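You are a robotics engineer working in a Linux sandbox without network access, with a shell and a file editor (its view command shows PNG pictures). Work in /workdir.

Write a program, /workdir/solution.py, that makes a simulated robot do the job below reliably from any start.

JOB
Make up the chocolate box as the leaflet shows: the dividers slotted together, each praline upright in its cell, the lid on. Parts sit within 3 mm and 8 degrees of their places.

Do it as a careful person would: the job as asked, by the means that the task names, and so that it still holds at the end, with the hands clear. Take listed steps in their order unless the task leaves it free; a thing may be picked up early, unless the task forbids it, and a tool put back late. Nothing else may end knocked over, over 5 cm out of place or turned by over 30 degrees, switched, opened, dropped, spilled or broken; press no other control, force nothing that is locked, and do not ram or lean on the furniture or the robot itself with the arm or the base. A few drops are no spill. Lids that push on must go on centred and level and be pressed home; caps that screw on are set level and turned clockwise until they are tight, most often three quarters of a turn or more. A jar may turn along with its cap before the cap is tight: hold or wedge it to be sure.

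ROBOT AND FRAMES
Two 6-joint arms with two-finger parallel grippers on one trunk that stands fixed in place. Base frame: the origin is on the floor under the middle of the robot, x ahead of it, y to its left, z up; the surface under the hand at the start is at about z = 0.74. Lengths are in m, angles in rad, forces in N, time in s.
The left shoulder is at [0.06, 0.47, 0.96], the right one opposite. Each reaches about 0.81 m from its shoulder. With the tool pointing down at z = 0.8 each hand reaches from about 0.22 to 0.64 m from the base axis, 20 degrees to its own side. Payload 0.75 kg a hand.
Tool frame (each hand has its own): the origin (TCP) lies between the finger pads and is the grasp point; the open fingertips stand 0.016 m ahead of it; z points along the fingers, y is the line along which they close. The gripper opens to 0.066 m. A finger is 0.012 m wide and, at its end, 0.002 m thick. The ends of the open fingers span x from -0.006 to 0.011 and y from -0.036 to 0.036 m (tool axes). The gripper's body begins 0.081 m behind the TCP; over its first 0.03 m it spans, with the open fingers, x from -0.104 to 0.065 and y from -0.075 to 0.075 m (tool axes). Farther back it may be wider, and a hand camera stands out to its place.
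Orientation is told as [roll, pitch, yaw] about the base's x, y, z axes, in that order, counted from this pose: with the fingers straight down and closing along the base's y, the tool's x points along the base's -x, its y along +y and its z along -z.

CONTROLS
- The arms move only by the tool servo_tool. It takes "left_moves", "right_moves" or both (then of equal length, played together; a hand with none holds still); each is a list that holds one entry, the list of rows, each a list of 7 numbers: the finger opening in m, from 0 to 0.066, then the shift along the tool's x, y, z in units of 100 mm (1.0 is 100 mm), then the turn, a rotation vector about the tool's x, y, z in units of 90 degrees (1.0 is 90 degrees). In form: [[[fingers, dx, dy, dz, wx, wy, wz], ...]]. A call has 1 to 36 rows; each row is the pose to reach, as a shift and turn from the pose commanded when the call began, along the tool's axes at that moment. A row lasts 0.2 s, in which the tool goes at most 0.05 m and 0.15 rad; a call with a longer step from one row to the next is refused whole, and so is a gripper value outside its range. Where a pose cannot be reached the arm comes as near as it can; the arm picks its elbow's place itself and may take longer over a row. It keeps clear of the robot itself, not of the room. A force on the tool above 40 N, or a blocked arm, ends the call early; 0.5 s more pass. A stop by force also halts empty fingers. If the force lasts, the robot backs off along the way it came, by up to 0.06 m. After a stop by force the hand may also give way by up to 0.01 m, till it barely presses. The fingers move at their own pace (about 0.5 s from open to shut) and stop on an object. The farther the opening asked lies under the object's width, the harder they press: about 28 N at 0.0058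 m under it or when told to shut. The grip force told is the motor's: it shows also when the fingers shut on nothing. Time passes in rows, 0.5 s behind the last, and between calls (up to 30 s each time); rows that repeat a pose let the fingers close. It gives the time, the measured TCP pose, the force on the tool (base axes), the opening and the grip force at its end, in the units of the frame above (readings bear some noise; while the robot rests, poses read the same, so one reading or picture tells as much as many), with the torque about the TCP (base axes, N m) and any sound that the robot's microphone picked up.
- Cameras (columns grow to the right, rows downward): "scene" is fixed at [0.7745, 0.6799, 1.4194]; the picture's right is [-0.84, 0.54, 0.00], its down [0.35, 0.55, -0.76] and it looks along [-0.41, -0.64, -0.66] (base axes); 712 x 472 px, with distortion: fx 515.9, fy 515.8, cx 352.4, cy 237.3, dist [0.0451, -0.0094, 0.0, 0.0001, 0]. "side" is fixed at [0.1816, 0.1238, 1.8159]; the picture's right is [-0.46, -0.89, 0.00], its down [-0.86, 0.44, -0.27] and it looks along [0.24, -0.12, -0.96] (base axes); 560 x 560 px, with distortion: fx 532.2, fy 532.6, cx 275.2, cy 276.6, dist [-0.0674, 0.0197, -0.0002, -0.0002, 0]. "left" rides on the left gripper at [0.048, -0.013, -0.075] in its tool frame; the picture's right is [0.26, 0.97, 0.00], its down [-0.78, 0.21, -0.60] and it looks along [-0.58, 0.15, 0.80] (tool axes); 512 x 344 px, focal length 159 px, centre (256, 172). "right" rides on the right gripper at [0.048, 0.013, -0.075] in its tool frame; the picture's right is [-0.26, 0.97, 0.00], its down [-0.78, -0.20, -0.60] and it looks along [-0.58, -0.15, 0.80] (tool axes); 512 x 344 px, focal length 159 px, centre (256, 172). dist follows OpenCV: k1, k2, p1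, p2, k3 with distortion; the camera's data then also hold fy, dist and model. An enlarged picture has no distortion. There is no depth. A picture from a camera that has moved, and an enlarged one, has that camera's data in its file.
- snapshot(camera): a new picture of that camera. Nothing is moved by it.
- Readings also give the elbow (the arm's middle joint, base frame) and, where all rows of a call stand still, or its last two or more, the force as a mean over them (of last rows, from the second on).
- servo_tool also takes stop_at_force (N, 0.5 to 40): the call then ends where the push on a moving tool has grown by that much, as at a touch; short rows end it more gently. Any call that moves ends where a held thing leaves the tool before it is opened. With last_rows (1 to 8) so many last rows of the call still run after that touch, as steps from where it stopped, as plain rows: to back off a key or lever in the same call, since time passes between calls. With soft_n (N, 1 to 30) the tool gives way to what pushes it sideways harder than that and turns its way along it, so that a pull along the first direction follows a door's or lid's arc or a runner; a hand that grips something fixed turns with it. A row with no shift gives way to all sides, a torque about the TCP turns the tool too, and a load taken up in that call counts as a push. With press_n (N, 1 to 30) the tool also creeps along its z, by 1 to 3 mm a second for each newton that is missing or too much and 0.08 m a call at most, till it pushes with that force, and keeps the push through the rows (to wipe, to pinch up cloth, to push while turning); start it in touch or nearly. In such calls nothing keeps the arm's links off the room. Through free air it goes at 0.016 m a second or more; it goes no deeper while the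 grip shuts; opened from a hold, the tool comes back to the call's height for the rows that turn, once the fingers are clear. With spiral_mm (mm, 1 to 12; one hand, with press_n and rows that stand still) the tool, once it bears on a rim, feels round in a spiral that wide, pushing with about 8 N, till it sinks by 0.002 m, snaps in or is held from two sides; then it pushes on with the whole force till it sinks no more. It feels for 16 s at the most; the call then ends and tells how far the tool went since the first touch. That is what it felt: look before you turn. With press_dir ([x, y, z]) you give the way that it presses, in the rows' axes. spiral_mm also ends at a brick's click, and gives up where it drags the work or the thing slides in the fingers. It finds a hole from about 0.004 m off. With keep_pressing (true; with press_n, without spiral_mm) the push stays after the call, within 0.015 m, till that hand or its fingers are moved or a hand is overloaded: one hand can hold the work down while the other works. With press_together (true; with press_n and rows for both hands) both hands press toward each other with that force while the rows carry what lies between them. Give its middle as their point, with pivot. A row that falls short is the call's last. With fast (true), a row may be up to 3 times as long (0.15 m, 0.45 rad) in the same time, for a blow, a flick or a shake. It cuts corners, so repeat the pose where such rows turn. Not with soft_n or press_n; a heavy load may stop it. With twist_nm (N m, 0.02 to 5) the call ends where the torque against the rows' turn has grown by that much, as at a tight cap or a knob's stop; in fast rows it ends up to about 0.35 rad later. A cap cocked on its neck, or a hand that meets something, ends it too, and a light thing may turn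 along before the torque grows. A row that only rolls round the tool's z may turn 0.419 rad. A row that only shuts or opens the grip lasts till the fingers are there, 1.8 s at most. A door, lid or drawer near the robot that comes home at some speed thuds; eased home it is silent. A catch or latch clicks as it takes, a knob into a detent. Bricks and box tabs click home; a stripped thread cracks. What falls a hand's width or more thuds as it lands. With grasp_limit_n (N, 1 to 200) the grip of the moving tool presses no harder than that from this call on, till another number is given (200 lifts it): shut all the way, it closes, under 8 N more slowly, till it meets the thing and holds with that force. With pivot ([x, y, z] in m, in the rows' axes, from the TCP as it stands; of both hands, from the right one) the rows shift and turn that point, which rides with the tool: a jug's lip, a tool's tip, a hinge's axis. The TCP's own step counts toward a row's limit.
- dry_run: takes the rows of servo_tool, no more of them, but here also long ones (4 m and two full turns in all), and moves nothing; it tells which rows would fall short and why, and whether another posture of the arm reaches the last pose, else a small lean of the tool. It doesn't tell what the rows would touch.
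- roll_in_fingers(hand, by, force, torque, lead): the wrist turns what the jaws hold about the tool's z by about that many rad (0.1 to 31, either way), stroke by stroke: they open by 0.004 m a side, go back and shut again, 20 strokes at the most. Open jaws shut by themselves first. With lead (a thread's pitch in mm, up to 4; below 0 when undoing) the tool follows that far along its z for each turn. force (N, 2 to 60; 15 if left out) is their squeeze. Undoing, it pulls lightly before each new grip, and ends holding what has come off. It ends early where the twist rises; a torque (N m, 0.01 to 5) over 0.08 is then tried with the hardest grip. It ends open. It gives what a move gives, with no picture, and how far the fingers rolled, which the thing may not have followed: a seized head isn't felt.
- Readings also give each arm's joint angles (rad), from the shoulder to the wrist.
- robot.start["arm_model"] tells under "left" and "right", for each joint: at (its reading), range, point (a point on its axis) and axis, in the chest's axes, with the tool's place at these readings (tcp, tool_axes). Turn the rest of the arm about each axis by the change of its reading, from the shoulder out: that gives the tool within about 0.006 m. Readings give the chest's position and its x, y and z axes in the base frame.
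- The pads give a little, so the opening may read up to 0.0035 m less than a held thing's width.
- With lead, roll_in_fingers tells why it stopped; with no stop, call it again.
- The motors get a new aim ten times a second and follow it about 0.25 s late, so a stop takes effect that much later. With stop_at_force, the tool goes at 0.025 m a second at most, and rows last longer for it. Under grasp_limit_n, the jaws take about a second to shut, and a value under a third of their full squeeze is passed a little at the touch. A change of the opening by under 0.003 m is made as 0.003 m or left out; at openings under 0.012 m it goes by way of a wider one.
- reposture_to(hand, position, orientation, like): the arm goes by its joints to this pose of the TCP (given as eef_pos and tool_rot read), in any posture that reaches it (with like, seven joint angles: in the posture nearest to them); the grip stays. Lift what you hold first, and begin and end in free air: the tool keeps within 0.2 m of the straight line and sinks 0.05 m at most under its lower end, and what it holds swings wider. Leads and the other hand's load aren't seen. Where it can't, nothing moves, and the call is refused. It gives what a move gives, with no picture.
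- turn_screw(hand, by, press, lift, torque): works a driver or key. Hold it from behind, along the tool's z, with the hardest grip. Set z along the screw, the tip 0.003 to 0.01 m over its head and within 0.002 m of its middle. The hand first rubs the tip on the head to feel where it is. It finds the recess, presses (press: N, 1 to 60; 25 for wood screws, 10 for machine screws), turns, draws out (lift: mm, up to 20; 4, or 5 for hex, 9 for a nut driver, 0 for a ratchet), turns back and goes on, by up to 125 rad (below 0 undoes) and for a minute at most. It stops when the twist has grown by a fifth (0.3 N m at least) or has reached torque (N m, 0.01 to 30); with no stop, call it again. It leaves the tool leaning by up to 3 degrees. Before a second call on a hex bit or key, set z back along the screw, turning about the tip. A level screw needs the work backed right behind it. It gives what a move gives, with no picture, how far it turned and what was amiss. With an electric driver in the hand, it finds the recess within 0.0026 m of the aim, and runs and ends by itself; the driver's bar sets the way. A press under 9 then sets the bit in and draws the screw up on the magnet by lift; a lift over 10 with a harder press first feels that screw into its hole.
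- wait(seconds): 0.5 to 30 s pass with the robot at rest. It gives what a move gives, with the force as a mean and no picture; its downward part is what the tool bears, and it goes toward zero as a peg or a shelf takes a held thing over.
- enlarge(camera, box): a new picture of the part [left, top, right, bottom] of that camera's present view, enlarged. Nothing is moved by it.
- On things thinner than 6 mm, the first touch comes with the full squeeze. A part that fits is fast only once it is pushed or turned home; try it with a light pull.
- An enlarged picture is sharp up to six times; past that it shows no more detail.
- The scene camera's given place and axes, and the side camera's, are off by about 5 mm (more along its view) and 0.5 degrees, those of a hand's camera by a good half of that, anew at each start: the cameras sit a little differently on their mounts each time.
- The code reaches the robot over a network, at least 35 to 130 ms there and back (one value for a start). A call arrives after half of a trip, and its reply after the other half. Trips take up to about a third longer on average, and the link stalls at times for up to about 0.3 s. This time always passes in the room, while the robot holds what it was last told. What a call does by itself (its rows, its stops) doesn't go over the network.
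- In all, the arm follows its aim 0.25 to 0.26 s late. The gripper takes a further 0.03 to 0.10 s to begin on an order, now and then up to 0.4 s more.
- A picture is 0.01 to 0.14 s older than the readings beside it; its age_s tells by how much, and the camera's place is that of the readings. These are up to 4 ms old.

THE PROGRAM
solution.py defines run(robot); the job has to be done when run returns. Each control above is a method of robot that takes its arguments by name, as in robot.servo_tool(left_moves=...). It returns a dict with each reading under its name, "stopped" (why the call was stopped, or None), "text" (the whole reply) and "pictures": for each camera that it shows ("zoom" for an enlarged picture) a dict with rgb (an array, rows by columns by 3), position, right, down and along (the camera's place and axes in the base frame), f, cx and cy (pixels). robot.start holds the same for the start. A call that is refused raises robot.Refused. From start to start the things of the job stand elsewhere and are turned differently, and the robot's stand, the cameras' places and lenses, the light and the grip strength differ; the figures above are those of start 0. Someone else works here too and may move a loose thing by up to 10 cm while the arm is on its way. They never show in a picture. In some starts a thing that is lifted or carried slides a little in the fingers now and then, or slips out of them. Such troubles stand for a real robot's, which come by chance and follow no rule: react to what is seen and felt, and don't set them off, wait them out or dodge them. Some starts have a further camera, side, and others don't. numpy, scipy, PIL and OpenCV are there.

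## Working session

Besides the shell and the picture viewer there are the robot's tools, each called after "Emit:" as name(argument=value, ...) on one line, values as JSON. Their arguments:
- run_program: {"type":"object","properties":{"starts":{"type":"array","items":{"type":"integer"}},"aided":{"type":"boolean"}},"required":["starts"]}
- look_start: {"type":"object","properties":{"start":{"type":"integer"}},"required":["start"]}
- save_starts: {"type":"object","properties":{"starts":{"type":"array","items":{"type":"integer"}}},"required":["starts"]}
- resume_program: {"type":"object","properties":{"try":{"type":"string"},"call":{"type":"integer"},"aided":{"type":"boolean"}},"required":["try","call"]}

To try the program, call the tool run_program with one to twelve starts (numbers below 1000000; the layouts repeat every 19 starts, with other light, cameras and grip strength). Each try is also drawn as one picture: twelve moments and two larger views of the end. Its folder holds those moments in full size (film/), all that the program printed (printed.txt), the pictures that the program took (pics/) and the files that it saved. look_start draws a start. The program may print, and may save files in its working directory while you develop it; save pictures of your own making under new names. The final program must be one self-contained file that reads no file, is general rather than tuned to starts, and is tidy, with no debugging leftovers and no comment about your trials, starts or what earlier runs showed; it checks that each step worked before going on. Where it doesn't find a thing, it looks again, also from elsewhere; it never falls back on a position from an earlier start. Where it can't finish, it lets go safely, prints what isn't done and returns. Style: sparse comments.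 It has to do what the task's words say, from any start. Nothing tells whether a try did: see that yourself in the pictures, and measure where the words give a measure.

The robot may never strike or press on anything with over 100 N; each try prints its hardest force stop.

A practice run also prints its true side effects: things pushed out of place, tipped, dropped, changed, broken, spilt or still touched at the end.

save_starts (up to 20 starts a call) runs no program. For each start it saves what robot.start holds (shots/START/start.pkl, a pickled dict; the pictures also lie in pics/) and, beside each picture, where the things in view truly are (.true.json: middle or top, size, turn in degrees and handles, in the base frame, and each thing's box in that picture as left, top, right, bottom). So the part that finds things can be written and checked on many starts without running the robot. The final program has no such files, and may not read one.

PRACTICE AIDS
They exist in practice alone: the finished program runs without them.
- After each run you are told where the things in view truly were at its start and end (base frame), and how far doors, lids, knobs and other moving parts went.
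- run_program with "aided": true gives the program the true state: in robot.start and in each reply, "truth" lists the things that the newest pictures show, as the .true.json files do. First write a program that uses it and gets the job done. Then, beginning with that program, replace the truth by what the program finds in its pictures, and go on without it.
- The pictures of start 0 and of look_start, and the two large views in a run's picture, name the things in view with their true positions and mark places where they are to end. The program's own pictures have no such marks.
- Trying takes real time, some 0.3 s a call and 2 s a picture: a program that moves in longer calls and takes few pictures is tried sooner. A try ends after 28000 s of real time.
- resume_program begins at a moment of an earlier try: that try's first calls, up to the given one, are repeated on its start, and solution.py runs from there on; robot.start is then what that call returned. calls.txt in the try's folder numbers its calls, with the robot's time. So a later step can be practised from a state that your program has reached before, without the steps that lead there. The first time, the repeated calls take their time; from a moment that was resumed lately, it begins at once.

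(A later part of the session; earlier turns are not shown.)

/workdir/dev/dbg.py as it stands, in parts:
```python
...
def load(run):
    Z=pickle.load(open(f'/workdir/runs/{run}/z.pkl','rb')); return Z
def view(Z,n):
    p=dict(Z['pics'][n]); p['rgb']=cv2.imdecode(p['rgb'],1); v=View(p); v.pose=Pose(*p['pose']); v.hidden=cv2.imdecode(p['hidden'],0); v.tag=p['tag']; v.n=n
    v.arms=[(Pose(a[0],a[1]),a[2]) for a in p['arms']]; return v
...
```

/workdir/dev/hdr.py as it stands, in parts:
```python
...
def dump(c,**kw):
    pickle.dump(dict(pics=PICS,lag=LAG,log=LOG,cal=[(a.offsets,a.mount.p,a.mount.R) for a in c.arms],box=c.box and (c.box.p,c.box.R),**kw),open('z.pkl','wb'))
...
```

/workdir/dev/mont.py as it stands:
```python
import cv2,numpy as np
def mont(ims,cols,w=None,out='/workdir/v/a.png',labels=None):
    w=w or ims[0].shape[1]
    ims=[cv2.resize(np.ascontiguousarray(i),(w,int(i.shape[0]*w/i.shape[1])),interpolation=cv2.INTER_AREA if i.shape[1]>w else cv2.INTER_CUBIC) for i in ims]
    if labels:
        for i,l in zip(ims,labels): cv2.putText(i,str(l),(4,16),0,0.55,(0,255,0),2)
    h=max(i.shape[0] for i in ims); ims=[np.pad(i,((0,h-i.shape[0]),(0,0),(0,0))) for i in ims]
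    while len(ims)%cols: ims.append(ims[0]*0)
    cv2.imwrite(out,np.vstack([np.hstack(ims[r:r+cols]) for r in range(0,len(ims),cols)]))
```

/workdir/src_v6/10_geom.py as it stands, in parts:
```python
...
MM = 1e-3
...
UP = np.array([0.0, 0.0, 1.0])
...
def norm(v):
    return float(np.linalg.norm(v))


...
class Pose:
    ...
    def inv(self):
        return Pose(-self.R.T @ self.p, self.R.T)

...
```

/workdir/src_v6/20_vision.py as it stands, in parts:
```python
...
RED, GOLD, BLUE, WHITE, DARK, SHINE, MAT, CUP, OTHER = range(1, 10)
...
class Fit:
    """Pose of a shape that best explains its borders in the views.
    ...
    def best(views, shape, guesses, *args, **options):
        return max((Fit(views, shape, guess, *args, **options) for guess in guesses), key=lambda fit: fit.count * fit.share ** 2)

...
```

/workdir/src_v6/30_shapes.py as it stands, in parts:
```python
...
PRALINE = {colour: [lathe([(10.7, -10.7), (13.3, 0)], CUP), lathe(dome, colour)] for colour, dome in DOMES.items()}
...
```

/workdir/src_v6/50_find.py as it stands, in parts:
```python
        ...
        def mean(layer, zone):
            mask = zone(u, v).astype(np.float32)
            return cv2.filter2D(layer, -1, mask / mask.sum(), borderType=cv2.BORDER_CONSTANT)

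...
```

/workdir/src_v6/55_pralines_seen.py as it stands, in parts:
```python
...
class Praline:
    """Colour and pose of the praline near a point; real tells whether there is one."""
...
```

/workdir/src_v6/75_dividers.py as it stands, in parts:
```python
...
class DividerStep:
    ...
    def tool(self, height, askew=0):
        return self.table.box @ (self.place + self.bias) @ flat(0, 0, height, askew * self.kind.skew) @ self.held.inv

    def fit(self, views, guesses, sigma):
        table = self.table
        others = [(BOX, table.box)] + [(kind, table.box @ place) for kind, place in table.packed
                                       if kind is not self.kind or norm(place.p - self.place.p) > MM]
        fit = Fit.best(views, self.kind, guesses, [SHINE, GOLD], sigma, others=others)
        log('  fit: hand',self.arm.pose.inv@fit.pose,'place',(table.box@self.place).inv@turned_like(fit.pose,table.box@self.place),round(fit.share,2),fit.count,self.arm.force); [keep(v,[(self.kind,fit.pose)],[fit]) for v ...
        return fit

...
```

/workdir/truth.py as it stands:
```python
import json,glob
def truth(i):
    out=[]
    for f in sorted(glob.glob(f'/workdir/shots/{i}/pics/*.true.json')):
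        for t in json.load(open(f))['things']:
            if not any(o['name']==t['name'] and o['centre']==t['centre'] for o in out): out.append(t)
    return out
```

```bash
cd /workdir; cat src/75_dividers.py; cat dev/x10.py; cat dev/b1.py
```

```text
# ---------------------------------------------------------------- dividers

LONG_PLACE = flat(0, 0, FLOOR, 0)
SHORT_PLACES = [flat(x * MM, 0, FLOOR, np.pi / 2) for x in (0, 40, -40)]
IN_HOLDER = (1 * MM, 2 * MM, 0.5 * MM, 1.5 * DEG, 0.1 * DEG, 1.5 * DEG)
IN_HAND = (4 * MM, 0.5 * MM, 4 * MM, 2 * DEG, 4 * DEG, 0.5 * DEG)
KNOWN_IN_HAND = (0.3 * MM, 0.4 * MM, 0.2 * MM, 0.3 * DEG, 0.2 * DEG, 0.4 * DEG)
IN_BOX = (0.5 * MM, 3 * MM, 3 * MM, 2 * DEG, 1 * DEG, 3 * DEG)
ENTRY = RIM - FLOOR


def shifted(pose, lengthwise=(0,), up=(0,)):
    return [pose @ Pose([x * MM, 0, z * MM]) for x in lengthwise for z in up]


def drawn_to_end(view, pose):
    """A short divider's pose, slid lengthwise to where the view shows its nearer end."""
    shifts, end = np.arange(-20, 20, 0.05) * MM, np.sign((pose.inv @ view.pose.p)[0]) * SHORT.length / 2 * MM
    at, beyond = view.project(pose @ [[x, 0, DIVIDER_HEIGHT] for x in (end, end + np.sign(end) * MM)])
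    scale = norm(beyond - at)
    edge, found = find_edges(view, at[None], (beyond - at)[None] / scale, GOLD, 14 * scale)
    misses = view.project(pose @ [[end + x, 0, DIVIDER_HEIGHT] for x in shifts]) - edge
    return pose @ Pose([shifts[np.linalg.norm(misses, axis=1).argmin()] * found[0], 0, 0])


class DividerStep:
    """The left hand sets one divider, watched by the right hand's camera."""

    def __init__(self, table, kind, place):
        self.table, self.arm, self.kind, self.place = table, table.left, kind, place
        self.held, self.inside, self.lost_at = None, False, None
        self.strict, self.bias, self.along, self.depth = 3, np.zeros(3), kind.along, kind.depth

    def run(self):
        for _ in range(16):
            try:
                if self.holds():
                    if self.enter():
                        self.seat()
                elif not self.inside:
                    self.fetch()
                elif self.correct():
                    return self.table.packed.append((self.kind, self.place))
            except Stopped:
                self.lost_at = self.arm.pose.p
        raise Trouble("a divider could not be set")

    def grasp(self, pose):
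        arm = self.arm
        tool = level(pose, pose.p[2]) @ pinch(self.along, 0, DIVIDER_HEIGHT - self.depth, 0)
        lean = np.clip((arm.stretch(tool) - 0.58) / 0.2, 0, 0.07)
        R = turn(np.cross(tool.p - arm.chain.shoulder, UP) / arm.stretch(tool) * lean)
        return Pose(tool @ [0, 0, TIP], R @ tool.R) @ Pose([0, 0, -TIP])

    def handy(self, pose):
        """The way round in which the hand best reaches it."""
        ways = [way for way in both_ways(pose) if self.arm.can(self.grasp(way) + UP * 0.04, 0.6)]
        if not ways:
            raise Trouble("a divider is out of reach")
        return min(ways, key=lambda way: abs(wrap(way.yaw - self.arm.bearing(way.p))))

    def pinch(self, pose):
        arm, goal = self.arm, self.grasp(pose)
        arm.opening = 0.016
        arm.line(goal + UP * 0.012, goal, step=0.006)
        arm.trim(goal, (0, 0, TIP), (0.8, 0.8, 1.2), 8)
        self.held = Pose((arm.pose.inv @ pose).p * [1, 0, 1], goal.R.T @ level(pose, 0).R)
        arm.grip(0, grasp_limit_n=200)
        log('pinched',round(arm.gap*1e3,2),arm.pose.inv@pose)  #DBG
        return self.holds()

    def holds(self):
        return self.arm.opening == 0 and 0.2 * MM < self.arm.gap < 3.5 * MM

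    def let_go(self):
        arm = self.arm
        arm.grip(0.014)
        arm.line(arm.pose + UP * 0.016, arm.pose + UP * 0.046, step=0.008)

    def fetch(self):
        table, arm, kind = self.table, self.arm, self.kind
        if self.lost_at is not None or not table.dividers[kind]:
            self.search(arm.chain.shoulder + [0.38, -0.15, 0] if self.lost_at is None else self.lost_at)
        pose = self.handy(table.dividers[kind].pop())
        self.lost_at = pose.p
        arm.opening = 0.036
        table.travel(arm, self.grasp(pose) + UP * 0.05)
        for shifts, sigma, reach in ((range(-21, 22, 7), STANDING, (8, 4, 2, 1)), ((0,), IN_HOLDER, (3, 1.5, 1))):
            view = table.zoom(arm, corners(kind, pose), (8 + max(shifts)) * MM)
            fit = Fit.best([view], [*kind, *kind.holder], shifted(pose, shifts), [SHINE, GOLD], sigma, reach)
            log('close',view.n,fit.pose,round(fit.share,2),fit.count); keep(view,[(kind,fit.pose)],[fit])  #DBG
            if fit.share < 0.4:
                return
            pose = fit.pose
            arm.line(self.grasp(pose) + UP * 0.02, step=0.01)
        if self.pinch(pose):
            arm.line(arm.pose + UP * 0.012, step=0.006)
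        else:
            self.let_go()

    def search(self, near):
        self.arm.opening = WIDE
        for views in self.table.searches(self.arm, np.r_[near[:2], TABLE]):
            self.table.find_dividers(views, self.kind)
            if self.table.dividers[self.kind]:
                return self.table.station()
        raise Trouble("a divider is not found")

    def tool(self, height, askew=0):
        return self.table.box @ (self.place + self.bias) @ flat(0, 0, height, askew * self.kind.skew) @ self.held.inv

    def fit(self, views, guesses, sigma):
        table = self.table
        others = [(BOX, table.box)] + [(kind, table.box @ place) for kind, place in table.packed
                                       if kind is not self.kind or norm(place.p - self.place.p) > MM]
        fit = Fit.best(views, self.kind, guesses, [SHINE, GOLD], sigma, others=others)
        log('  fit: hand',self.arm.pose.inv@fit.pose,'place',(table.box@self.place).inv@turned_like(fit.pose,table.box@self.place),round(fit.share,2),fit.count,self.arm.force); [keep(v,[(self.kind,fit.pose)],[fit]) for v in views]  #DBG
        return fit

    def measure(self, sigma):
        """Measures the box and the divider in the hand; tells whether both were seen."""
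        guess = self.arm.pose @ self.held
        views = self.table.watch([(self.kind, guess)])
        if not views:
            return False
        fit = self.fit_held(views, [guess], sigma)
        if fit.share < 0.6 and sigma is IN_HAND:
            tilted = [guess @ moved([0, 0, 0, 0, angle * DEG, 0]) for angle in (-8, 0, 8)]
            lengthwise = (-12, -6, 0, 6, 12) if self.kind is LONG else (0,)
            slid = self.fit_held(views, [pose for each in tilted for pose in shifted(each, lengthwise, (0, -5, 5))], sigma)
            fit = slid if slid.share > fit.share + 0.05 else fit
        if fit.share > 0.4:
            self.held = self.arm.pose.inv @ fit.pose
        if self.kind is SHORT:
            self.find_slot(views)
        return True

    def fit_held(self, views, guesses, sigma):
        if self.kind is SHORT:
            sigma = (0.2 * MM, *sigma[1:])
            guesses = [drawn_to_end(views[0], self.fit(views, guesses, sigma).pose)]
        return self.fit(views, guesses, sigma)

    def find_slot(self, views):
        """Shifts the aim toward where the long divider stands."""
        table = self.table
        others = [(BOX, table.box), (SHORT, self.arm.pose @ self.held)] + table.contents(table.box)[1:]
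        fit = Fit(views, LONG, table.box @ LONG_PLACE, [SHINE, GOLD], (0.5 * MM, 2 * MM, 0.3 * MM, 1 * DEG, 0.2 * DEG, 2 * DEG), (3, 1.5, 1), others=others)
        slot = table.box.inv @ fit.pose @ [self.place.p[0], 0, DIVIDER_HEIGHT / 2]
        log('  slot',slot*1e3,round(fit.share,2),fit.count); [keep(v,[(LONG,fit.pose)],[fit]) for v in views]  #DBG
        if fit.share > 0.5:
            self.bias = np.clip(slot - self.place.p, -1.2 * MM, 1.2 * MM) * [0.5, 1, 0]

    def choose_way(self):
        table, arm, best = self.table, self.arm, None
        for self.place in both_ways(self.place):
            tool = self.tool(0)
            cost = arm.stretch(tool) + 0.02 * tool.R[:, 0] @ (table.box.p - table.right.camera.p)
            if all(arm.can(self.tool(0.04, askew), 0.595) for askew in (0, 1)) and (best is None or cost < best[0]):
                best = cost, self.place
        if best is None:
            raise Trouble("the box is out of reach")
        self.place = best[1]

    def aim(self, height, askew, within):
        """Tells whether it got there; it backs off from what it lands on."""
        arm, goal, middle = self.arm, self.tool(height, askew), self.held @ [0, 0, DIVIDER_HEIGHT / 2]
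        arm.line(goal, step=0.004)
        if (arm.pose @ middle - goal @ middle)[2] > 4.5 * MM:
            log('  blocked',height,goal.inv@arm.pose,arm.force)  #DBG
            arm.line(arm.pose + UP * 0.004)
            return False
        arm.trim(goal, middle, within)
        return True

    def enter(self):
        """Lowers the divider askew between the walls and turns it straight there; tells whether it got in."""
        table, arm = self.table, self.arm
        low = 0.005 if self.kind is LONG else ENTRY - 0.003
        self.choose_way()
        table.travel(arm, self.tool(ENTRY + 0.012, 1))
        if not self.measure(IN_HAND):
            table.recover_box()
            return False
        self.inside = True
        return (self.aim(ENTRY + 0.003, 1, (1.2, 1.2, 1.5)) and self.measure(IN_HAND) and self.aim(ENTRY + 0.003, 1, (1.2, 1.2, 1.5))
                and self.aim(low, 1, (0.9, 0.9, 1)) and self.aim(low, 0, (0.8, 0.8, 1.2)))

    def height(self):
        return ((self.table.box @ self.place).inv @ self.arm.pose @ self.held).p[2]

    def seat(self):
        """Lowers it to the floor, a short one through the slots, and lets go; if it lands on something, lifts it out."""
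        arm = self.arm
        above = 0.0015 if self.kind is LONG else 0.0125
        for _ in range(4):
            arm.line(self.tool(above + 0.001), step=0.004)
            if self.height() > above + 0.006:
                log('  ON TOP',self.height(),arm.force)  #DBG
                return arm.line(arm.pose + UP * 0.025, step=0.005)
            self.measure(KNOWN_IN_HAND)
            if self.aim(above, 0, (0.6, 0.6, 1.2)) and self.kind is SHORT:
                arm.line(self.tool(0.006), step=0.003)
                log('  mouth',(self.table.box @ self.place).inv @ arm.pose @ self.held,arm.force)  #DBG
                arm.trim(self.tool(0.005), self.held.p, (1.2, 1.2, 1.8), 6)
                if self.height() < 0.008:
                    arm.line(self.tool(0.001), step=0.003)
            log('  seat',_,(self.table.box @ self.place).inv @ arm.pose @ self.held,arm.force,round(arm.gap*1e3,2))  #DBG
            if not self.holds() or self.height() < 0.0075:
                break
        return self.let_go() if not self.holds() or self.height() < 0.016 else arm.line(arm.pose + UP * 0.025, step=0.005)

    def inspect(self):
        """Where the divider stands, from its place."""
        table, arm = self.table, self.arm
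        for _ in range(3):
            above = self.grasp(self.handy(table.box @ self.place)) + UP * 0.046
            aside = table.box.R[:, 0] * 0.055 * (self.kind is SHORT)
            arm.opening = WIDE
            poses = sorted([above + aside, above + -aside], key=arm.stretch) + [above]
            if not any(arm.can(pose, 0.6) and table.visit(arm, pose) for pose in poses):
                continue
            views = table.watch([(self.kind, table.box @ self.place)])
            if views:
                place = table.box @ self.place
                turned = [place @ flat(0, 0, 0, angle * DEG) for angle in (-13, -6, 6, 13) if self.kind is SHORT]
                fit = self.fit(views, shifted(place, up=(0, 5, 10)) + turned, IN_BOX)
                return place.inv @ fit.pose if fit.share > 0.5 else None
            table.recover_box()
        raise Trouble("the box is not seen")

    def correct(self):
        """Tells whether the divider sits in its place; if it is off, sets it anew."""
        miss = self.inspect()
        if miss is None:
            raise Trouble("a divider has fallen")
        aside = max(abs((miss @ [x, 0, 0.01])[1]) for x in (-0.04, 0.04))
        log(' CHECK',self.kind.length,miss,round(aside*1e3,1))  #DBG
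        centred = self.kind is SHORT or aside < 1.4 * MM and (abs((miss @ [0, 0, 0.01])[1]) < 0.8 * MM or self.strict <= 0)
        if centred and aside < 2.5 * MM and miss.p[2] < 2 * MM and miss.tilt < 6 * DEG:
            return True
        self.strict -= 1
        pose = self.handy(self.table.box @ self.place @ miss)
        self.place = turned_like(self.place, self.table.box.inv @ pose)
        self.table.travel(self.arm, self.grasp(pose) + UP * 0.03)
        if self.pinch(pose):
            self.seat()
        else:
            self.let_go()
        return False

    def straighten(self):
        """Squares a short divider again that has turned during packing; there is little room between the pralines."""
        arm, self.along, self.depth = self.arm, 10 * MM, 4.5 * MM
        for _ in range(3):
            miss = self.inspect()
            log(' SQUARE',miss,true_miss(self.table,0,self.place))  #DBG
            if miss is None or abs(miss.yaw) < 4 * DEG:
                return
            goal = self.grasp(self.handy(self.table.box @ self.place))
            arm.opening = 0.0122
            self.table.travel(arm, goal + UP * 0.03)
            for pose in (goal + UP * 0.009, goal):
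                arm.line(pose, step=0.005)
                arm.trim(pose, (0, 0, TIP), (0.8, 0.6, 1), 10)
            arm.grip(0, grasp_limit_n=200)
            log('  squared',arm.gap,goal.inv@arm.pose)  #DBG
            arm.grip(0.0122)
            arm.line(arm.pose + UP * 0.016, arm.pose + UP * 0.046, step=0.008)


def _release(self, place, R):
    table, arm = self.table, self.arm
    def shots(tag):
        out=[]
        for a in table.arms:
            out+=[table.zoom(a,corners(BOX,table.box)).n, table.zoom(a,[table.box@place.p+UP*(.045 if tag=='high' else .006)],0.028).n]
        REC[-1][tag]=dict(pics=out,tool=(arm.pose.p,arm.pose.R),gap=arm.gap,box=(table.box.p,table.box.R),held=self.held.p.copy(),q=arm.q.copy())
    REC.append(dict(place=place.p,colour=self.errand.args[0]))
    shots('high')
    at = self.held.p - [0.4 * MM, 0, 0]
    tool, fall = self.lowering(place, Pose(table.box @ place.p + UP * 1.5 * MM - R @ at, R), arm.gap)
    self.delivered = True
    for attempt in range(3):
        if attempt:
            arm.line(arm.pose + UP * 0.03, step=0.008)
            arm.anchor()
        goal = tool + UP * (0.5 + attempt) * MM
        arm.line(goal + UP * 0.012, step=0.008)
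        arm.trim(goal + UP * 0.012, at, (1, 1, 2), 6)
        arm.line(goal, step=0.004)
        if arm.trim(goal, at, (0.6, 0.6, 1), 12):
            break
    log('  release',round(fall*1e3+1.5,1),(table.box.inv@(arm.pose@at)-place.p)*1e3,arm.force)
    shots('low')
    arm.grip(arm.gap + 0.0032)
    log('  opened',round(arm.gap*1e3,1),(table.box.inv@(arm.pose@at)-place.p)*1e3)
    shots('open')
    arm.line(arm.pose + UP * 0.02, step=0.007)
    arm.opening = WIDE
    arm.line(arm.pose + UP * 0.03)
    shots('after')
PralineWork.release=_release
REC=[]
def run(robot):
    table = Table(robot); S=steps(table); park=table.park
    def aside(arm):
        if arm is table.left and table.tag=='the pralines':
            for side in (0,.3,-.3):
                if table.visit(arm,table.viewpoint(arm,table.box.p+UP*RIM,0.3,side,0.45,ahead=0.45)): return log('left at',side,arm.pose,arm.camera.p-table.box.p)
        park(arm)
    table.park=aside
    try:
        for name,f in S[:-1]:
            table.tag=name; log('STEP',name,table.left.reply['t']); persist(f)
    except Exception: import traceback; log(traceback.format_exc()); print(traceback.format_exc()[-200:])
    dump(table,rec=REC)
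from dbg import *
def cells(box):
    l=1 if box.R[1,0]>0 else -1
    return [(c,Pose([l*(0.06-0.04*k),l*s*0.02,FLOOR+CUP_HEIGHT])) for s,row in((-1,FAR_ROW),(1,NEAR_ROW)) for k,c in enumerate(row)]
def allfit(Z,n):
    v=view(Z,n); d=Z['pics'][n]['drawn'][0]; v.pose=Pose(*d['pose']); box=Pose(*d['items'][0][1:])
    div=[(LONG,box@LONG_PLACE)]+[(SHORT,box@p) for p in SHORT_PLACES]; out=[]
    C=cells(box)
    for c,pl in C:
        oth=[(BOX,box)]+div+[(PRALINE[k],box@p) for k,p in C if p is not pl]
        f=Fit([v],PRALINE[c],box@pl,[CUP,c],(4*MM,4*MM,.3*MM,.01,.01,1e-3),(6,3,1.5,1),others=oth)
        out.append([*(f.pose.p-box@pl.p)[:2]*1e3,f.share])
    return np.array(out),v,box
if __name__=='__main__':
    run=sys.argv[1]; Z=load(run); np.set_printoptions(precision=1)
    for n,p in enumerate(Z['pics']):
        if p['tag'][0] in('checking the dividers','the lid') and p.get('drawn') and p['drawn'][0]['items'][0][0]==['BOX']:
            o,v,box=allfit(Z,n); g=o[:,2]>.5
            if g.sum()>2: print(n,p['tag'][1][0],'eye',((v.pose.p-box.p)*1e3).round(),'x',o[:,0],'y',o[:,1],'mean',o[g,:2].mean(0),g.sum())
```

```bash
cd /workdir/dev; cat b5.py; echo ------; cat b6.py; echo ------; cat b7.py; echo -----; cat dbg.py; cat chk.py; grep -h "  release" ../runs/027_start8[4-7]/log.txt | head -20; grep -h "^PACK" ../runs/027_start8[4-5]/log.txt
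```

```text
from b1 import *
from multiprocessing import Pool
import re
DIV=[(LONG,LONG_PLACE)]+[(SHORT,p) for p in SHORT_PLACES]
def stage(Z,rec,tag,packed):
    s=rec[tag]; V=[view(Z,n) for n in s['pics']]; box0=Pose(*s['box']); tool=Pose(*s['tool']); c=rec['colour']; place=Pose(rec['place'])
    guess=Pose(tool@s['held']) if tag in('high','low') else box0@place
    B=[Fit([v],BOX,level(box0,TABLE),[RED],LEVEL,(8,4,2,1),others=[(k,box0@p) for k,p in DIV+packed]+[(PRALINE[c],guess)]) for v in V[::2]]
    box=B[1].pose; V[1].pose=box@B[0].pose.inv@V[1].pose
    V[1].hidden[:]=0
    for h in finger_hulls(s['gap']): V[1].paint(V[1].hidden,tool@h)
    for h in finger_hulls(V[1].arms[0][1]): V[1].paint(V[1].hidden,box@B[0].pose.inv@V[1].arms[0][0]@h)
    oth=[(BOX,box)]+[(k,box@p) for k,p in DIV+packed]
    if tag in('high','low'): sig=(1.5*MM,)*3+(.06,.06,1e-3); reach=(2.5,1.5,1)
    else: sig=(3*MM,3*MM,1.5*MM,.01,.01,1e-3); reach=(4,2,1); guess=box@place
    f=Fit([V[1],V[3]],PRALINE[c],guess,[CUP,c],sig,reach,others=oth)
    m=Fit([V[3]],PRALINE[c],f.pose,[CUP,c],sig,reach,others=oth)
    return dict(p=(box.inv@f.pose.p-place.p)*1e3,axis=box.R.T@f.pose.R[:,2],share=f.share,mono=(box.inv@m.pose.p-place.p)*1e3,hand=tool.inv@f.pose.p*1e3,pred=(box0.inv@(tool@s['held'])-place.p)*1e3,
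                tool=(box.inv@tool.p-place.p)*1e3,tool0=(box0.inv@tool.p-place.p)*1e3,R=box.R.T@tool.R,bs=[b.share for b in B],held=s['held']*1e3,gap=s['gap'],left=B[0].pose.vector,right=box.vector)
def one(run):
    Z=load(run); out=[]; packed=[]
    T=[[float(x) for x in re.findall(r'-?\d+\.?\d*',l)] for l in Z['log'] if 'LANDED' in l]; T=[t for t in T if t[5]>.3]
    for rec,t in zip(Z['rec'],T):
        r={tag:stage(Z,rec,tag,packed) for tag in('high','low','open','after')}; r.update(run=run,colour=rec['colour'],k=len(out),true=np.array(t[7:9]),seen=np.array(t[2:4])); out.append(r)
        packed.append((PRALINE[rec['colour']],Pose(rec['place'])))
    return out
if __name__=='__main__':
    rows=sum(Pool(2).map(one,[d.split('/')[-1] for d in sorted(glob.glob(f'/workdir/runs/{sys.argv[1]}_*'))]),[]); pickle.dump(rows,open('/tmp/rows5.pkl','wb')); print(len(rows))
------
import pickle,numpy as np
np.set_printoptions(precision=2,suppress=True,linewidth=200)
rows=pickle.load(open('/tmp/rows5.pkl','rb'))
for r in rows:
    y=r['low']['R'][:,1]; a=np.arctan2(y[1],y[0])-np.pi/2; r['T']=np.array([[np.cos(a),-np.sin(a),0],[np.sin(a),np.cos(a),0],[0,0,1]]); r['lean']=np.degrees(np.arccos(-r['low']['R'][2,2]))
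def st(name,f,sel=lambda r:True,rot=True):
    B=np.array([np.r_[f(r),0][:3]@(r['T'] if rot else np.eye(3)) for r in rows if sel(r)]); print('%-26s'%name,len(B),'mean',B.mean(0),'sd',B.std(0),'mad',1.48*np.median(np.abs(B-np.median(B,0)),0),'max',np.abs(B).max(0))
if __name__=='__main__':
    for t in('high','low','open','after'): st(t+' stereo',lambda r:r[t]['p']) if t!='high' else 0; print('   share',np.percentile([r[t]['share'] for r in rows],[0,10,50]),'box',np.min([r[t]['bs'] for r in rows],0))
    st('pred low',lambda r:r['low']['pred'])
    st('low-pred',lambda r:r['low']['p']-r['low']['pred'])
    st('high-pred',lambda r:r['high']['p']-r['high']['pred'])
    st('(low-pred)-(high-pred)',lambda r:r['low']['p']-r['low']['pred']-r['high']['p']+r['high']['pred'])
    st('tool low seen-kin',lambda r:r['low']['tool']-r['low']['tool0'])
    st('hand low-high',lambda r:r['low']['hand']-r['high']['hand'],rot=False)
    st('hand low',lambda r:r['low']['hand'],rot=False)
    st('mono-stereo low',lambda r:r['low']['mono']-r['low']['p'])
    st('open-low',lambda r:r['open']['p']-r['low']['p'])
    st('after-low',lambda r:r['after']['p']-r['low']['p'])
    st('after-open',lambda r:r['after']['p']-r['open']['p'])
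    st('true-after',lambda r:r['true']-r['after']['p'][:2]); st('true',lambda r:r['true']); st('seen-after',lambda r:r['seen']-r['after']['p'][:2])
    st('true-low',lambda r:r['true']-r['low']['p'][:2])
    for c in(1,2,3,4): st('after-low c%d'%c,lambda r:r['after']['p']-r['low']['p'],lambda r:r['colour']==c)
    for c in(1,2,3,4): st('low-pred c%d'%c,lambda r:r['low']['p']-r['low']['pred'],lambda r:r['colour']==c)
    for c in(1,2,3,4): st('after c%d'%c,lambda r:r['after']['p'],lambda r:r['colour']==c)
------
from b6 import *
np.set_printoptions(precision=1)
for r in rows:
    T=r['T']; t=np.r_[r['true'],0]@T; d=(r['open']['p']-r['low']['p'])@T
    if np.hypot(*t[:2])>2 or np.hypot(*d[:2])>1.1 or np.hypot(*(r['low']['p']-r['low']['pred'])[:2])>1.5:
        print(r['run'][4:],r['k'],'c',r['colour'],'lean %d'%r['lean'],'true',t[:2],'after',r['after']['p']@T,'open',r['open']['p']@T,'low',r['low']['p']@T,'pred',r['low']['pred']@T,'ax',np.degrees(r['low']['axis']@T)[:2],'toolmove',(r['open']['tool']-r['low']['tool'])@T,'dgap %.1f'%((r['open']['gap']-r['low']['gap'])*1e3),'hand',r['low']['hand'])
def reg(name,y,X,names):
    Y=np.array([y(r) for r in rows]); A=np.array([X(r) for r in rows],float); c,*_=np.linalg.lstsq(A,Y,rcond=None); res=Y-A@c
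    se=np.sqrt(np.diag(np.linalg.pinv(A.T@A)))*res.std(); print(name,'sd %.2f -> %.2f'%(Y.std(),res.std()),' '.join('%s %.2f(%.2f)'%t for t in zip(names,c,se)))
for ax in(0,1): reg('drop%d'%ax,lambda r:((r['open']['p']/2+r['after']['p']/2-r['low']['p'])@r['T'])[ax],lambda r:[*(r['colour']==np.arange(1,5)),r['lean']/10-1,np.degrees(r['low']['axis']@r['T'])[ax],((r['open']['tool']-r['low']['tool'])@r['T'])[ax],r['low']['hand'][0]-2.5,r['low']['hand'][2]-16.5,r['low']['p'][2]-12],'R G B W lean axis toolmove hx hz fall'.split())
-----
import sys,glob,pickle,time,json
sys.path[:0]=['/workdir','/workdir/dev']
GM=[];LAG=[];TRIM=[];PICS=[]
def log(*a): print(*a)
for _f in sorted(glob.glob('/workdir/src/*.py')): exec(compile(open(_f).read(),_f,'exec'))
from mont import mont
from truth import truth
np.set_printoptions(suppress=True,linewidth=200,precision=2)
Pose.__repr__=lambda s:'<%s %s>'%((s.p*1e3).round(1),np.degrees(turn_of(s.R)).round(1))
def draw(view,items=(),fits=(),k=2,hidden=True):
    im=view.rgb.astype(np.uint8)[...,::-1].copy()
    if hidden: im[view.hidden>0,0]=np.minimum(im[view.hidden>0,0].astype(int)+60,255)
    im=cv2.resize(im,None,fx=k,fy=k,interpolation=cv2.INTER_CUBIC)
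    pt=lambda a:tuple(np.round(((a+.5)*k-.5)*16).astype(int))
    for f in fits:
        for v,P,e,n in getattr(f,'marks',[]):
            if v is view:
                for a in e: cv2.circle(im,pt(a),20,(255,0,0),-1,cv2.LINE_AA,4)
    for shape,pose in items:
        for st in set(p.stuff for p in shape):
            for a in contour(view,shape,pose,st,0.0012,[i for i in items if i[1] is not pose])[1]: cv2.circle(im,pt(a),10,(0,255,0),-1,cv2.LINE_AA,4)
    return im
def start(i): return pickle.load(open(f'/workdir/shots/{i}/start.pkl','rb'))
def load(run):
    Z=pickle.load(open(f'/workdir/runs/{run}/z.pkl','rb')); return Z
def view(Z,n):
    p=dict(Z['pics'][n]); p['rgb']=cv2.imdecode(p['rgb'],1); v=View(p); v.pose=Pose(*p['pose']); v.hidden=cv2.imdecode(p['hidden'],0); v.tag=p['tag']; v.n=n
    v.arms=[(Pose(a[0],a[1]),a[2]) for a in p['arms']]; return v
def views(Z,tag): return [view(Z,n) for n,p in enumerate(Z['pics']) if p['tag'][0]==tag]

def keep(*a): pass
def shown(Z,n,k=1):
    v=view(Z,n); im=draw(v,k=k,hidden=False); pt=lambda a:tuple(np.round(((a+.5)*k-.5)*16).astype(int))
    for d in Z['pics'][n].get('drawn',[]):
        v.pose=Pose(*d['pose'])
        for name,p,R in d['items']:
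            if name:
                S=globals()[name[0]]
                for st in set(q.stuff for q in S):
                    for a in contour(v,S,Pose(p,R),st,0.002)[1]: cv2.circle(im,pt(a),10,(0,255,0),-1,cv2.LINE_AA,4)
        for e in d['marks']:
            for a in e: cv2.circle(im,pt(a),14,(255,0,0),-1,cv2.LINE_AA,4)
    return im
def show(run,ns,cols=4,w=None,k=1,raw=False):
    Z=load(run); mont([draw(view(Z,n),k=k,hidden=False) if raw else shown(Z,n,k) for n in ns],cols,w=w,labels=ns)
# usage: chk.py file ; lines: start | box x y yaw | 8 pralines x y (order red gold blue white blue white gold red)
import sys,re,glob,numpy as np
np.set_printoptions(precision=1,suppress=True,linewidth=200)
C='RGBWBWGR'; ALL=[]
for l in open(sys.argv[1]):
    v=[float(x) for x in l.replace('|',' ').split()]
    if not v: continue
    s,bx,by,yaw=v[:4]; P=np.array(v[4:]).reshape(-1,2); a=np.radians(yaw)
    if np.sin(a)<0: a+=np.pi
    R=np.array([[np.cos(a),-np.sin(a)],[np.sin(a),np.cos(a)]]); L=(P-[bx,by])@R
    cells=np.array([(60-40*k,side*20) for side in (-1,1) for k in range(4)])
    idx=[np.linalg.norm(L-c,axis=1).argmin() for c in cells]; E=L[idx]-cells
    ok=''.join(C[i] for i in idx)=='RGBWBWGR'
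    rot=(E[:,1]*cells[:,0]-E[:,0]*cells[:,1]).sum()/(cells**2).sum(); rot=np.clip(rot,-.0087,.0087); E2=E-rot*np.c_[-cells[:,1],cells[:,0]]
    print(int(s),'order',ok,'r',np.linalg.norm(E2,axis=1),'mean(base)',E2.mean(0)@R.T,'sd',E2.std(0))
    ALL.append(E2@R.T)
A=np.array(ALL); print('base: mean',A.mean((0,1)),'sd',A.std((0,1)).round(2).tolist(),'within-run sd',(A-A.mean(1,keepdims=True)).std((0,1)).round(2).tolist(),'run-mean sd',A.mean(1).std(0).round(2).tolist())
  release 13.2 [ 0.1   0.26 13.57] [ 6.7 14.2 -5.8]
  release 14.1 [-0.4   0.2  14.36] [-0.5 -1.8  3.5]
  release 13.5 [ 0.26 -0.07 13.46] [ 3.2  5.4 -2.3]
  release 11.6 [-0.42 -0.37 12.48] [12.  15.7 -6.2]
  release 12.0 [-0.15 -0.14 12.97] [1.3 2.3 3.2]
  release 11.2 [ 0.39  0.37 10.82] [ 0.2 -0.3 -6.9]
  release 12.7 [ 0.41  0.18 12.83] [ 0.7  0.1 -5.7]
  release 13.2 [-0.58 -0.52 13.93] [-1.5 -3.2  1.9]
  release 11.3 [ 0.12 -0.01 11.74] [-4.5 -7.4 -1.9]
  release 13.2 [ 0.62 -0.03 13.19] [-1.  -1.8 -5.7]
  release 7.0 [ 0.53 -0.68  7.72] [ 5.   8.8 -1.6]
  release 10.3 [-0.09 -0.42 11.26] [ 2.6  2.7 -2.7]
  release 11.2 [ 0.55 -1.44 12.43] [-2.3 -4.4  4. ]
  release 8.7 [-0.67 -0.53  9.6 ] [-0.9 -1.9 -2.1]
  release 8.6 [-0.48 -0.23  8.91] [-2.1 -4.6  3.9]
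  release 9.3 [ 0.55 -0.84 11.37] [-3.6 -8.7  4.5]
  release 11.5 [-0.5  -0.26 12.36] [1.5 2.8 3.7]
  release 10.3 [-0.41  0.16 10.12] [ -5.2 -10.8   2.3]
  release 9.8 [ 0.26  0.09 10.52] [-4.6 -7.7  1.9]
  release 11.8 [ 0.23 -0.46 12.18] [ 2.7  3.6 -3.3]
PACK 1 [ 60.  -20.   14.2] 4.1 [array([-105.,   20.]), array([-75.,  20.])]
PACK 2 [ 20.  -20.   14.2] 3.6 [array([-90.,  20.]), array([-90.,  20.])]
PACK 3 [-20.  -20.   14.2] 3.6 [array([-75.,  20.]), array([-90.,  20.])]
PACK 4 [-60.  -20.   14.2] 4.1 [array([-120.,   20.]), array([-105.,   20.])]
PACK 3 [60.  20.  14.2] 3.2 [array([-120.,   10.]), array([-60.,  10.])]
PACK 4 [20.  20.  14.2] 2.6 [array([-90.,  10.]), array([-90.,  10.])]
PACK 2 [-20.   20.   14.2] 2.6 [array([-120.,   10.]), array([-90.,  10.])]
PACK 1 [-60.   20.   14.2] 3.1 [array([-135.,   10.]), array([-120.,   10.])]
PACK 1 [ 60.  -20.   14.2] 3.2 [array([-74.,  20.]), array([-30.,  20.])]
PACK 2 [ 20.  -20.   14.2] 2.3 [array([-59.,  10.]), array([-45.,  10.])]
PACK 3 [-20.  -20.   14.2] 2.0 [array([-59.,   5.]), array([-45.,   5.])]
PACK 4 [-60.  -20.   14.2] 2.3 [array([-44.,   0.]), array([-45.,   0.])]
PACK 3 [60.  20.  14.2] 3.3 [array([-74.,  20.]), array([-345.,   20.])]
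PACK 4 [20.  20.  14.2] 2.6 [array([-14.,   5.]), array([-60.,   5.])]
PACK 2 [-20.   20.   14.2] 2.1 [array([-44.,   0.]), array([-45.,   0.])]
PACK 1 [-60.   20.   14.2] 2.1 [array([-58.,   0.]), array([-45.,   0.])]
```

```bash
cd /workdir/dev; ls /tmp/rows5.pkl; cat > b8.py <<'E'
from dbg import *
import re
from multiprocessing import Pool
rows=pickle.load(open('/tmp/rows5.pkl','rb'))
SIG=(1.5*MM,)*3+(.06,.06,1e-3)
def one(run):
    Z=load(run); out=[]
    L=[l for l in Z['log'] if l.startswith('  in hand')]
    R=[r for r in rows if r['run']==run]
    if len(L)!=len(R): return []
    for l,r in zip(L,R):
        t=[float(x) for x in re.findall(r'-?\d+\.?\d*',l)]; v=view(Z,int(t[0])); tool=v.arms[1][0]; c=r['colour']
        guess=Pose(tool@(np.array(t[2:5])*MM)); res={}
        res['kin']=(guess,0)
        f=Fit.best([v],PRALINE[c],[guess,guess+UP*-.004],[CUP,c],SIG,(2.5,1.5,1)); res['now']=(f.pose,f.share)
        f=Fit.best([v],PRALINE[c],[guess,guess+UP*-.004],[CUP,c],SIG,(5,2.5,1.5,1)); res['wide']=(f.pose,f.share)
        s=Praline([v],guess.p,[c],[UP],1.5*MM); res['patch']=(s.pose,s.fit.share)
        G=[guess+tool.R@[x*MM,0,z*MM] for x,z in((0,0),(0,4),(-3,0),(3,0))]
        f=Fit.best([v],PRALINE[c],G,[CUP,c],SIG,(2.5,1.5,1)); res['multi']=(f.pose,f.share)
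        out.append((run,r['k'],c,r['high']['hand'],r['high']['share'],r['low']['hand'],r['low']['share'],{k:(tool.inv@p.p*1e3,s) for k,(p,s) in res.items()},tool.R))
    return out
if __name__=='__main__':
    O=sum(Pool(2).map(one,sorted(set(r['run'] for r in rows))),[]); pickle.dump(O,open('/tmp/o8.pkl','wb'))
    for k in O[0][7]:
        E=[];S=[]
        for o in O:
            e=o[8]@(o[7][k][0]-(o[3]+o[5])/2); y=o[8][:,1]; f=np.cross(y,UP); f/=norm(f); E.append([e@f,e@y,e[2]]); S.append(o[7][k][1])
        E=np.array(E); print(k,len(E),'mean',E.mean(0),'sd',E.std(0),'mad',1.48*np.median(np.abs(E-np.median(E,0)),0),'max',np.abs(E).max(0),'share',np.percentile(S,[0,5,20,50]))
    for o in O:
        if min(o[7][k][1] for k in('now','wide','patch','multi'))<.55: print(o[:3],o[3],o[5],round(o[4],2),{k:(v[0].round(1).tolist(),round(v[1],2)) for k,v in o[7].items()})
E
python3 b8.py
```

```text
/tmp/rows5.pkl
kin 64 mean [-0.37 -0.08 -0.51] sd [1.1  0.33 1.31] mad [1.06 0.32 1.12] max [2.93 0.78 4.09] share [0. 0. 0. 0.]
now 64 mean [-0.51  0.14  0.56] sd [0.52 0.33 0.64] mad [0.48 0.26 0.6 ] max [2.34 1.8  1.65] share [0.14 0.68 0.75 0.81]
wide 64 mean [-0.47  0.12  0.59] sd [0.52 0.26 0.6 ] mad [0.46 0.27 0.62] max [1.56 0.98 1.59] share [0.67 0.7  0.76 0.82]
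patch 64 mean [ 0.38 -0.01  0.47] sd [4.93 3.2  0.8 ] mad [0.65 0.28 0.96] max [19.66 15.12  1.88] share [0.   0.   0.71 0.79]
multi 64 mean [-0.53  0.13  0.64] sd [0.5  0.25 0.6 ] mad [0.43 0.25 0.66] max [2.03 0.96 1.78] share [0.68 0.7  0.77 0.83]
('028_start85', 3, 4) [ 3.15 -0.33 18.67] [ 2.92 -0.67 18.11] 0.7 {'kin': ([3.1, 0.0, 17.0], 0), 'now': ([3.6, -0.3, 17.4], 0.75), 'wide': ([3.7, -0.3, 17.4], 0.81), 'patch': ([-16.6, -9.6, 17.1], 0.0), 'multi': ([3.7, -0.4, 17.4], 0.79)}
('028_start85', 5, 4) [ 1.6  -0.89 15.01] [ 1.38 -0.4  14.71] 0.8 {'kin': ([2.1, 0.0, 16.1], 0), 'now': ([2.0, -0.8, 14.2], 0.91), 'wide': ([2.0, -0.9, 14.1], 0.84), 'patch': ([-11.0, 14.5, 17.2], 0.0), 'multi': ([2.0, -0.8, 14.2], 0.9)}
('028_start87', 3, 4) [-0.3   0.11 15.31] [-0.55  0.01 16.09] 0.52 {'kin': ([3.0, 0.0, 16.6], 0), 'now': ([2.3, 1.9, 16.5], 0.14), 'wide': ([0.1, 0.2, 14.6], 0.72), 'patch': ([-0.6, -0.3, 15.9], 0.64), 'multi': ([0.0, 0.2, 14.7], 0.74)}
('028_start92', 3, 4) [ 0.48  1.47 14.81] [ 1.4   0.04 15.38] 0.65 {'kin': ([2.1, -0.0, 16.8], 0), 'now': ([0.4, 1.7, 14.9], 0.75), 'wide': ([0.5, 1.7, 14.8], 0.75), 'patch': ([-15.8, -12.7, 16.8], 0.0), 'multi': ([0.3, 1.7, 15.3], 0.77)}
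('028_start95', 3, 4) [ 2.03 -0.01 18.18] [ 2.19 -0.02 17.7 ] 0.7 {'kin': ([2.5, 0.0, 17.7], 0), 'now': ([2.5, 0.0, 17.1], 0.75), 'wide': ([2.5, 0.0, 17.1], 0.75), 'patch': ([-17.5, -8.2, 17.6], 0.0), 'multi': ([2.4, 0.0, 17.1], 0.83)}
('028_start95', 5, 4) [ 2.25  0.09 17.46] [ 2.55  0.01 17.63] 0.81 {'kin': ([2.7, 0.0, 17.5], 0), 'now': ([3.0, -0.1, 16.7], 0.92), 'wide': ([3.0, -0.1, 16.7], 0.93), 'patch': ([20.4, 9.6, 17.7], 0.0), 'multi': ([3.0, -0.1, 16.7], 0.92)}
```

```bash
cd /workdir/dev; cat x11.py; cat ed.py; grep -h "gripped" ../runs/027_start8[4-5]/log.txt | head; grep -h "LANDED" ../runs/027_start92/log.txt
```

```text
def run(robot):
    table=Table(robot); arm=table.right; rng=np.random.default_rng(1); table.park(table.left); OUT=[]
    modes=['same','centre','centre2','fast','stop','other','nofinger','limit']
    for k in range(96):
        mode=modes[k%8]
        goal=pinch(.33+rng.uniform(-.03,.05),rng.uniform(-.03,.08),.86,1.0+rng.uniform(-.4,.4),.3)
        arm.opening=.024
        if k==0: table.travel(arm,goal)
        arm.line(goal+UP*.012); arm.line(goal,step=.004); arm.trim(goal,PAD,(.6,.6,1),12)
        if mode.startswith('centre'):
            arm.way=np.zeros(6); aim=arm.q+arm.lead(arm.q,arm.way)
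            if mode=='centre2': arm.send([aim])
            else: arm.aim2=aim
        q,p=arm.q.copy(),arm.pose@PAD; t=arm.reply['t']; way=arm.way.copy()
        arm.opening=.0275 if mode!='nofinger' else .024
        if mode=='centre': arm.send([aim])
        elif mode=='fast': arm.send([arm.aim],fast=True)
        elif mode=='stop': arm.send([arm.aim],stop_at_force=30)
        elif mode=='limit': arm.send([arm.aim],grasp_limit_n=4)
        elif mode=='other': table.left.send([table.left.aim]); arm.read(table.left.reply)
        else: arm.send([arm.aim])
        OUT.append((mode,(arm.q-q)/DEG,(arm.pose@PAD-p)@about_z(arm.bearing(p))*1e3,way,arm.reply['t']-t))
    pickle.dump(OUT,open('o.pkl','wb'))
import re
def sub(f,a,b):
    f='/workdir/src/'+f; s=open(f).read(); assert s.count(a)==1,(f,a,s.count(a)); open(f,'w').write(s.replace(a,b))
def func(f,name,new):
    """replace a whole function or method"""
    f='/workdir/src/'+f; L=open(f).read().split('\n')
    i=[k for k,l in enumerate(L) if re.match(r'\s*def '+name+r'\(',l) and len(l)-len(l.lstrip())<=4]; assert len(i)==1,(name,i); i=i[0]
    ind=len(L[i])-len(L[i].lstrip()); j=i+1
    while j<len(L) and (not L[j].strip() or len(L[j])-len(L[j].lstrip())>ind): j+=1
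    while not L[j-1].strip(): j-=1
    if new is None: L[i:j+(1 if ind else 2)]=[]
    else: L[i:j]=new.strip('\n').split('\n')
    open(f,'w').write('\n'.join(L))
  gripped 24.2 [ 1.7   0.   16.72] 4.0
  gripped 24.7 [ 2.91  0.   16.87] 4.4
  gripped 24.7 [ 2.83 -0.   16.67] 3.6
  gripped 25.0 [ 3.   -0.   16.65] 4.0
  gripped 24.1 [ 2.3  -0.   17.23] 4.4
  gripped 25.0 [ 2.57 -0.   17.12] 4.5
  gripped 24.4 [ 3.24  0.   17.65] 3.4
  gripped 24.7 [ 2.43  0.   12.01] 4.0
  gripped 24.4 [ 2.47 -0.   17.06] 2.6
lid gripped 0.018 33.1 <[-0.2 -0.6 32.8] [ -0.2 179.7   0.3]>
  LANDED 1 129 [-0.99  0.37  0.1 ] 0.67 64 
  LANDED 2 134 [ 0.36 -0.16  0.08] 0.71 67 
  LANDED 3 139 [-0.36  0.75  0.06] 0.31 35 
  LANDED 4 144 [1.11 1.09 0.16] 0.78 69 
  LANDED 3 149 [ 2.34 -0.09  0.11] 0.46 46 
  LANDED 4 154 [ 1.32 -1.5   0.23] 0.84 77 
  LANDED 2 159 [-1.47 -1.33  0.07] 0.75 66 
  LANDED 1 164 [0.02 0.07 0.08] 0.76 82 
```

```bash
cd /workdir/dev; python3 b1.py 027_start92; grep "^92" r027.txt; python3 chk.py r027.txt; grep -A6 "in hand" ../runs/027_start92/log.txt | sed -n 41,48p
```

```text
165 l eye [-39.  45. 157.] x [-0.3  0.7 -0.3  0.5  0.2  2.5  1.6  0.1] y [ 0.1  1.1  0.   1.2  0.9  1.4 -0.5  0.7] mean [0.1 0.7] 3
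166 r eye [-116. -234.  235.] x [-1.  -0.2 -0.8  0.2  1.3  2.3  1.1 -0.3] y [-0.8 -0.4 -0.4  1.3  1.3  1.4 -3.2 -0.8] mean [ 0.4 -0.2] 7
167 l eye [-36.  83. 158.] x [ 0.1  0.5 -0.4  0.3  0.3  2.5  1.6  0.1] y [-0.   1.3  0.4  1.5  1.7  1.5 -0.2  1.1] mean [0.7 0.8] 7
168 r eye [-116. -234.  235.] x [-1.   0.3 -0.7  0.2  1.2  2.4  1.1 -0.4] y [-0.5  0.1 -0.7  1.3  1.5  1.5 -2.3 -0.7] mean [0.6 0.1] 7
169 l eye [-41.   2. 159.] x [-0.3  0.3 -0.1 -0.   0.7  2.6  1.6  0.2] y [-1.1  0.6 -0.1  1.8  2.   1.  -1.3  0.4] mean [0.7 0.1] 6
170 r eye [-116. -234.  235.] x [-1.1  0.2 -0.2  0.1  1.2  2.3  1.1 -0.4] y [-0.9  0.1 -0.6  1.3  1.4  1.4 -2.3 -0.7] mean [0.7 0.1] 6
171 l eye [-12.  52. 169.] x [-0.   1.1  0.1  0.3  1.1  2.5  1.8 -0.1] y [-0.1  0.8 -0.4  0.3  1.7  1.2 -0.9  0.6] mean [ 0.4 -0.2] 4
172 r eye [-116. -234.  235.] x [-0.9  0.2 -0.9  0.3  0.7  2.3  1.2 -0.5] y [-0.1  0.1 -0.9  1.3  2.1  1.5 -2.5 -0.7] mean [0.5 0.1] 6
92 308 28 89 | 288 -32 330 48 328 8 328 -31 291 89 292 50 290 7 330 87
84 order True r [1.7 0.5 1.5 0.7 1.2 0.8 0.5 0.7] mean(base) [-0.4  0.2] sd [0.6 0.7]
85 order True r [0.7 2.1 0.7 1.7 1.5 2.9 2.2 1.6] mean(base) [ 1.4 -0.2] sd [1.  0.6]
86 order True r [1.8 0.3 1.1 0.4 0.7 1.4 1.2 1. ] mean(base) [-0.  -0.5] sd [0.8 0.6]
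87 order True r [1.  1.6 0.6 1.3 1.1 0.6 0.6 1.2] mean(base) [-0.  -0.4] sd [0.9 0.5]
88 order True r [1.6 1.2 0.6 0.3 1.2 1.1 0.4 0.8] mean(base) [0.5 0.3] sd [0.5 0.7]
89 order True r [1.1 0.6 0.5 1.1 0.2 0.6 0.5 0.6] mean(base) [0.1 0.1] sd [0.4 0.6]
90 order True r [1.  0.9 1.2 0.5 1.3 1.2 0.2 1.9] mean(base) [-0.4  0.2] sd [0.9 0.4]
91 order True r [0.8 0.6 1.4 1.  1.6 0.9 1.4 0.2] mean(base) [-0.2  0.4] sd [0.4 0.9]
92 order True r [0.9 1.6 0.6 1.9 1.8 3.9 2.8 1.4] mean(base) [1.6 0.3] sd [1.  0.9]
93 order True r [0.7 0.8 1.3 1.4 0.9 1.3 1.  1.6] mean(base) [ 0.9 -0.4] sd [0.5 0.4]
94 order True r [1.4 2.5 0.8 1.3 0.4 2.7 1.6 2.2] mean(base) [-0.6  1.1] sd [0.8 1. ]
95 order True r [1.4 1.  1.  0.1 0.1 1.  0.1 2.3] mean(base) [-0.5 -0.5] sd [0.7 0.5]
base: mean [0.2 0.1] sd [0.92, 0.92] within-run sd [0.59, 0.8] run-mean sd [0.71, 0.45]
  in hand 152 24.7 [ 1.32  0.   16.9 ] [ 2.56  0.58 15.15] 1 0.92
     trim 1 True [ 0.1 -0.6 -0.8 -0.2] [ 0.1 -1.8 -0.8] [ 0.6 -0.6  1.2]
     trim 4 True [-0.5  0.3  0.4 -0.2] [-0.5 -0.8  0.2] [2.  0.3 1.8]
  release 11.6 [ 0.37 -0.48 11.76] [ 4.6 12.3 -2.9]
  opened 27.6 [ 0.37 -0.48 11.86]
  watch 153 <[304.5  31.9 740.7] [-0.1 -0.3 89.6]> 0.93 378
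  LANDED 4 154 [ 1.32 -1.5   0.23] 0.84 77 
--
```

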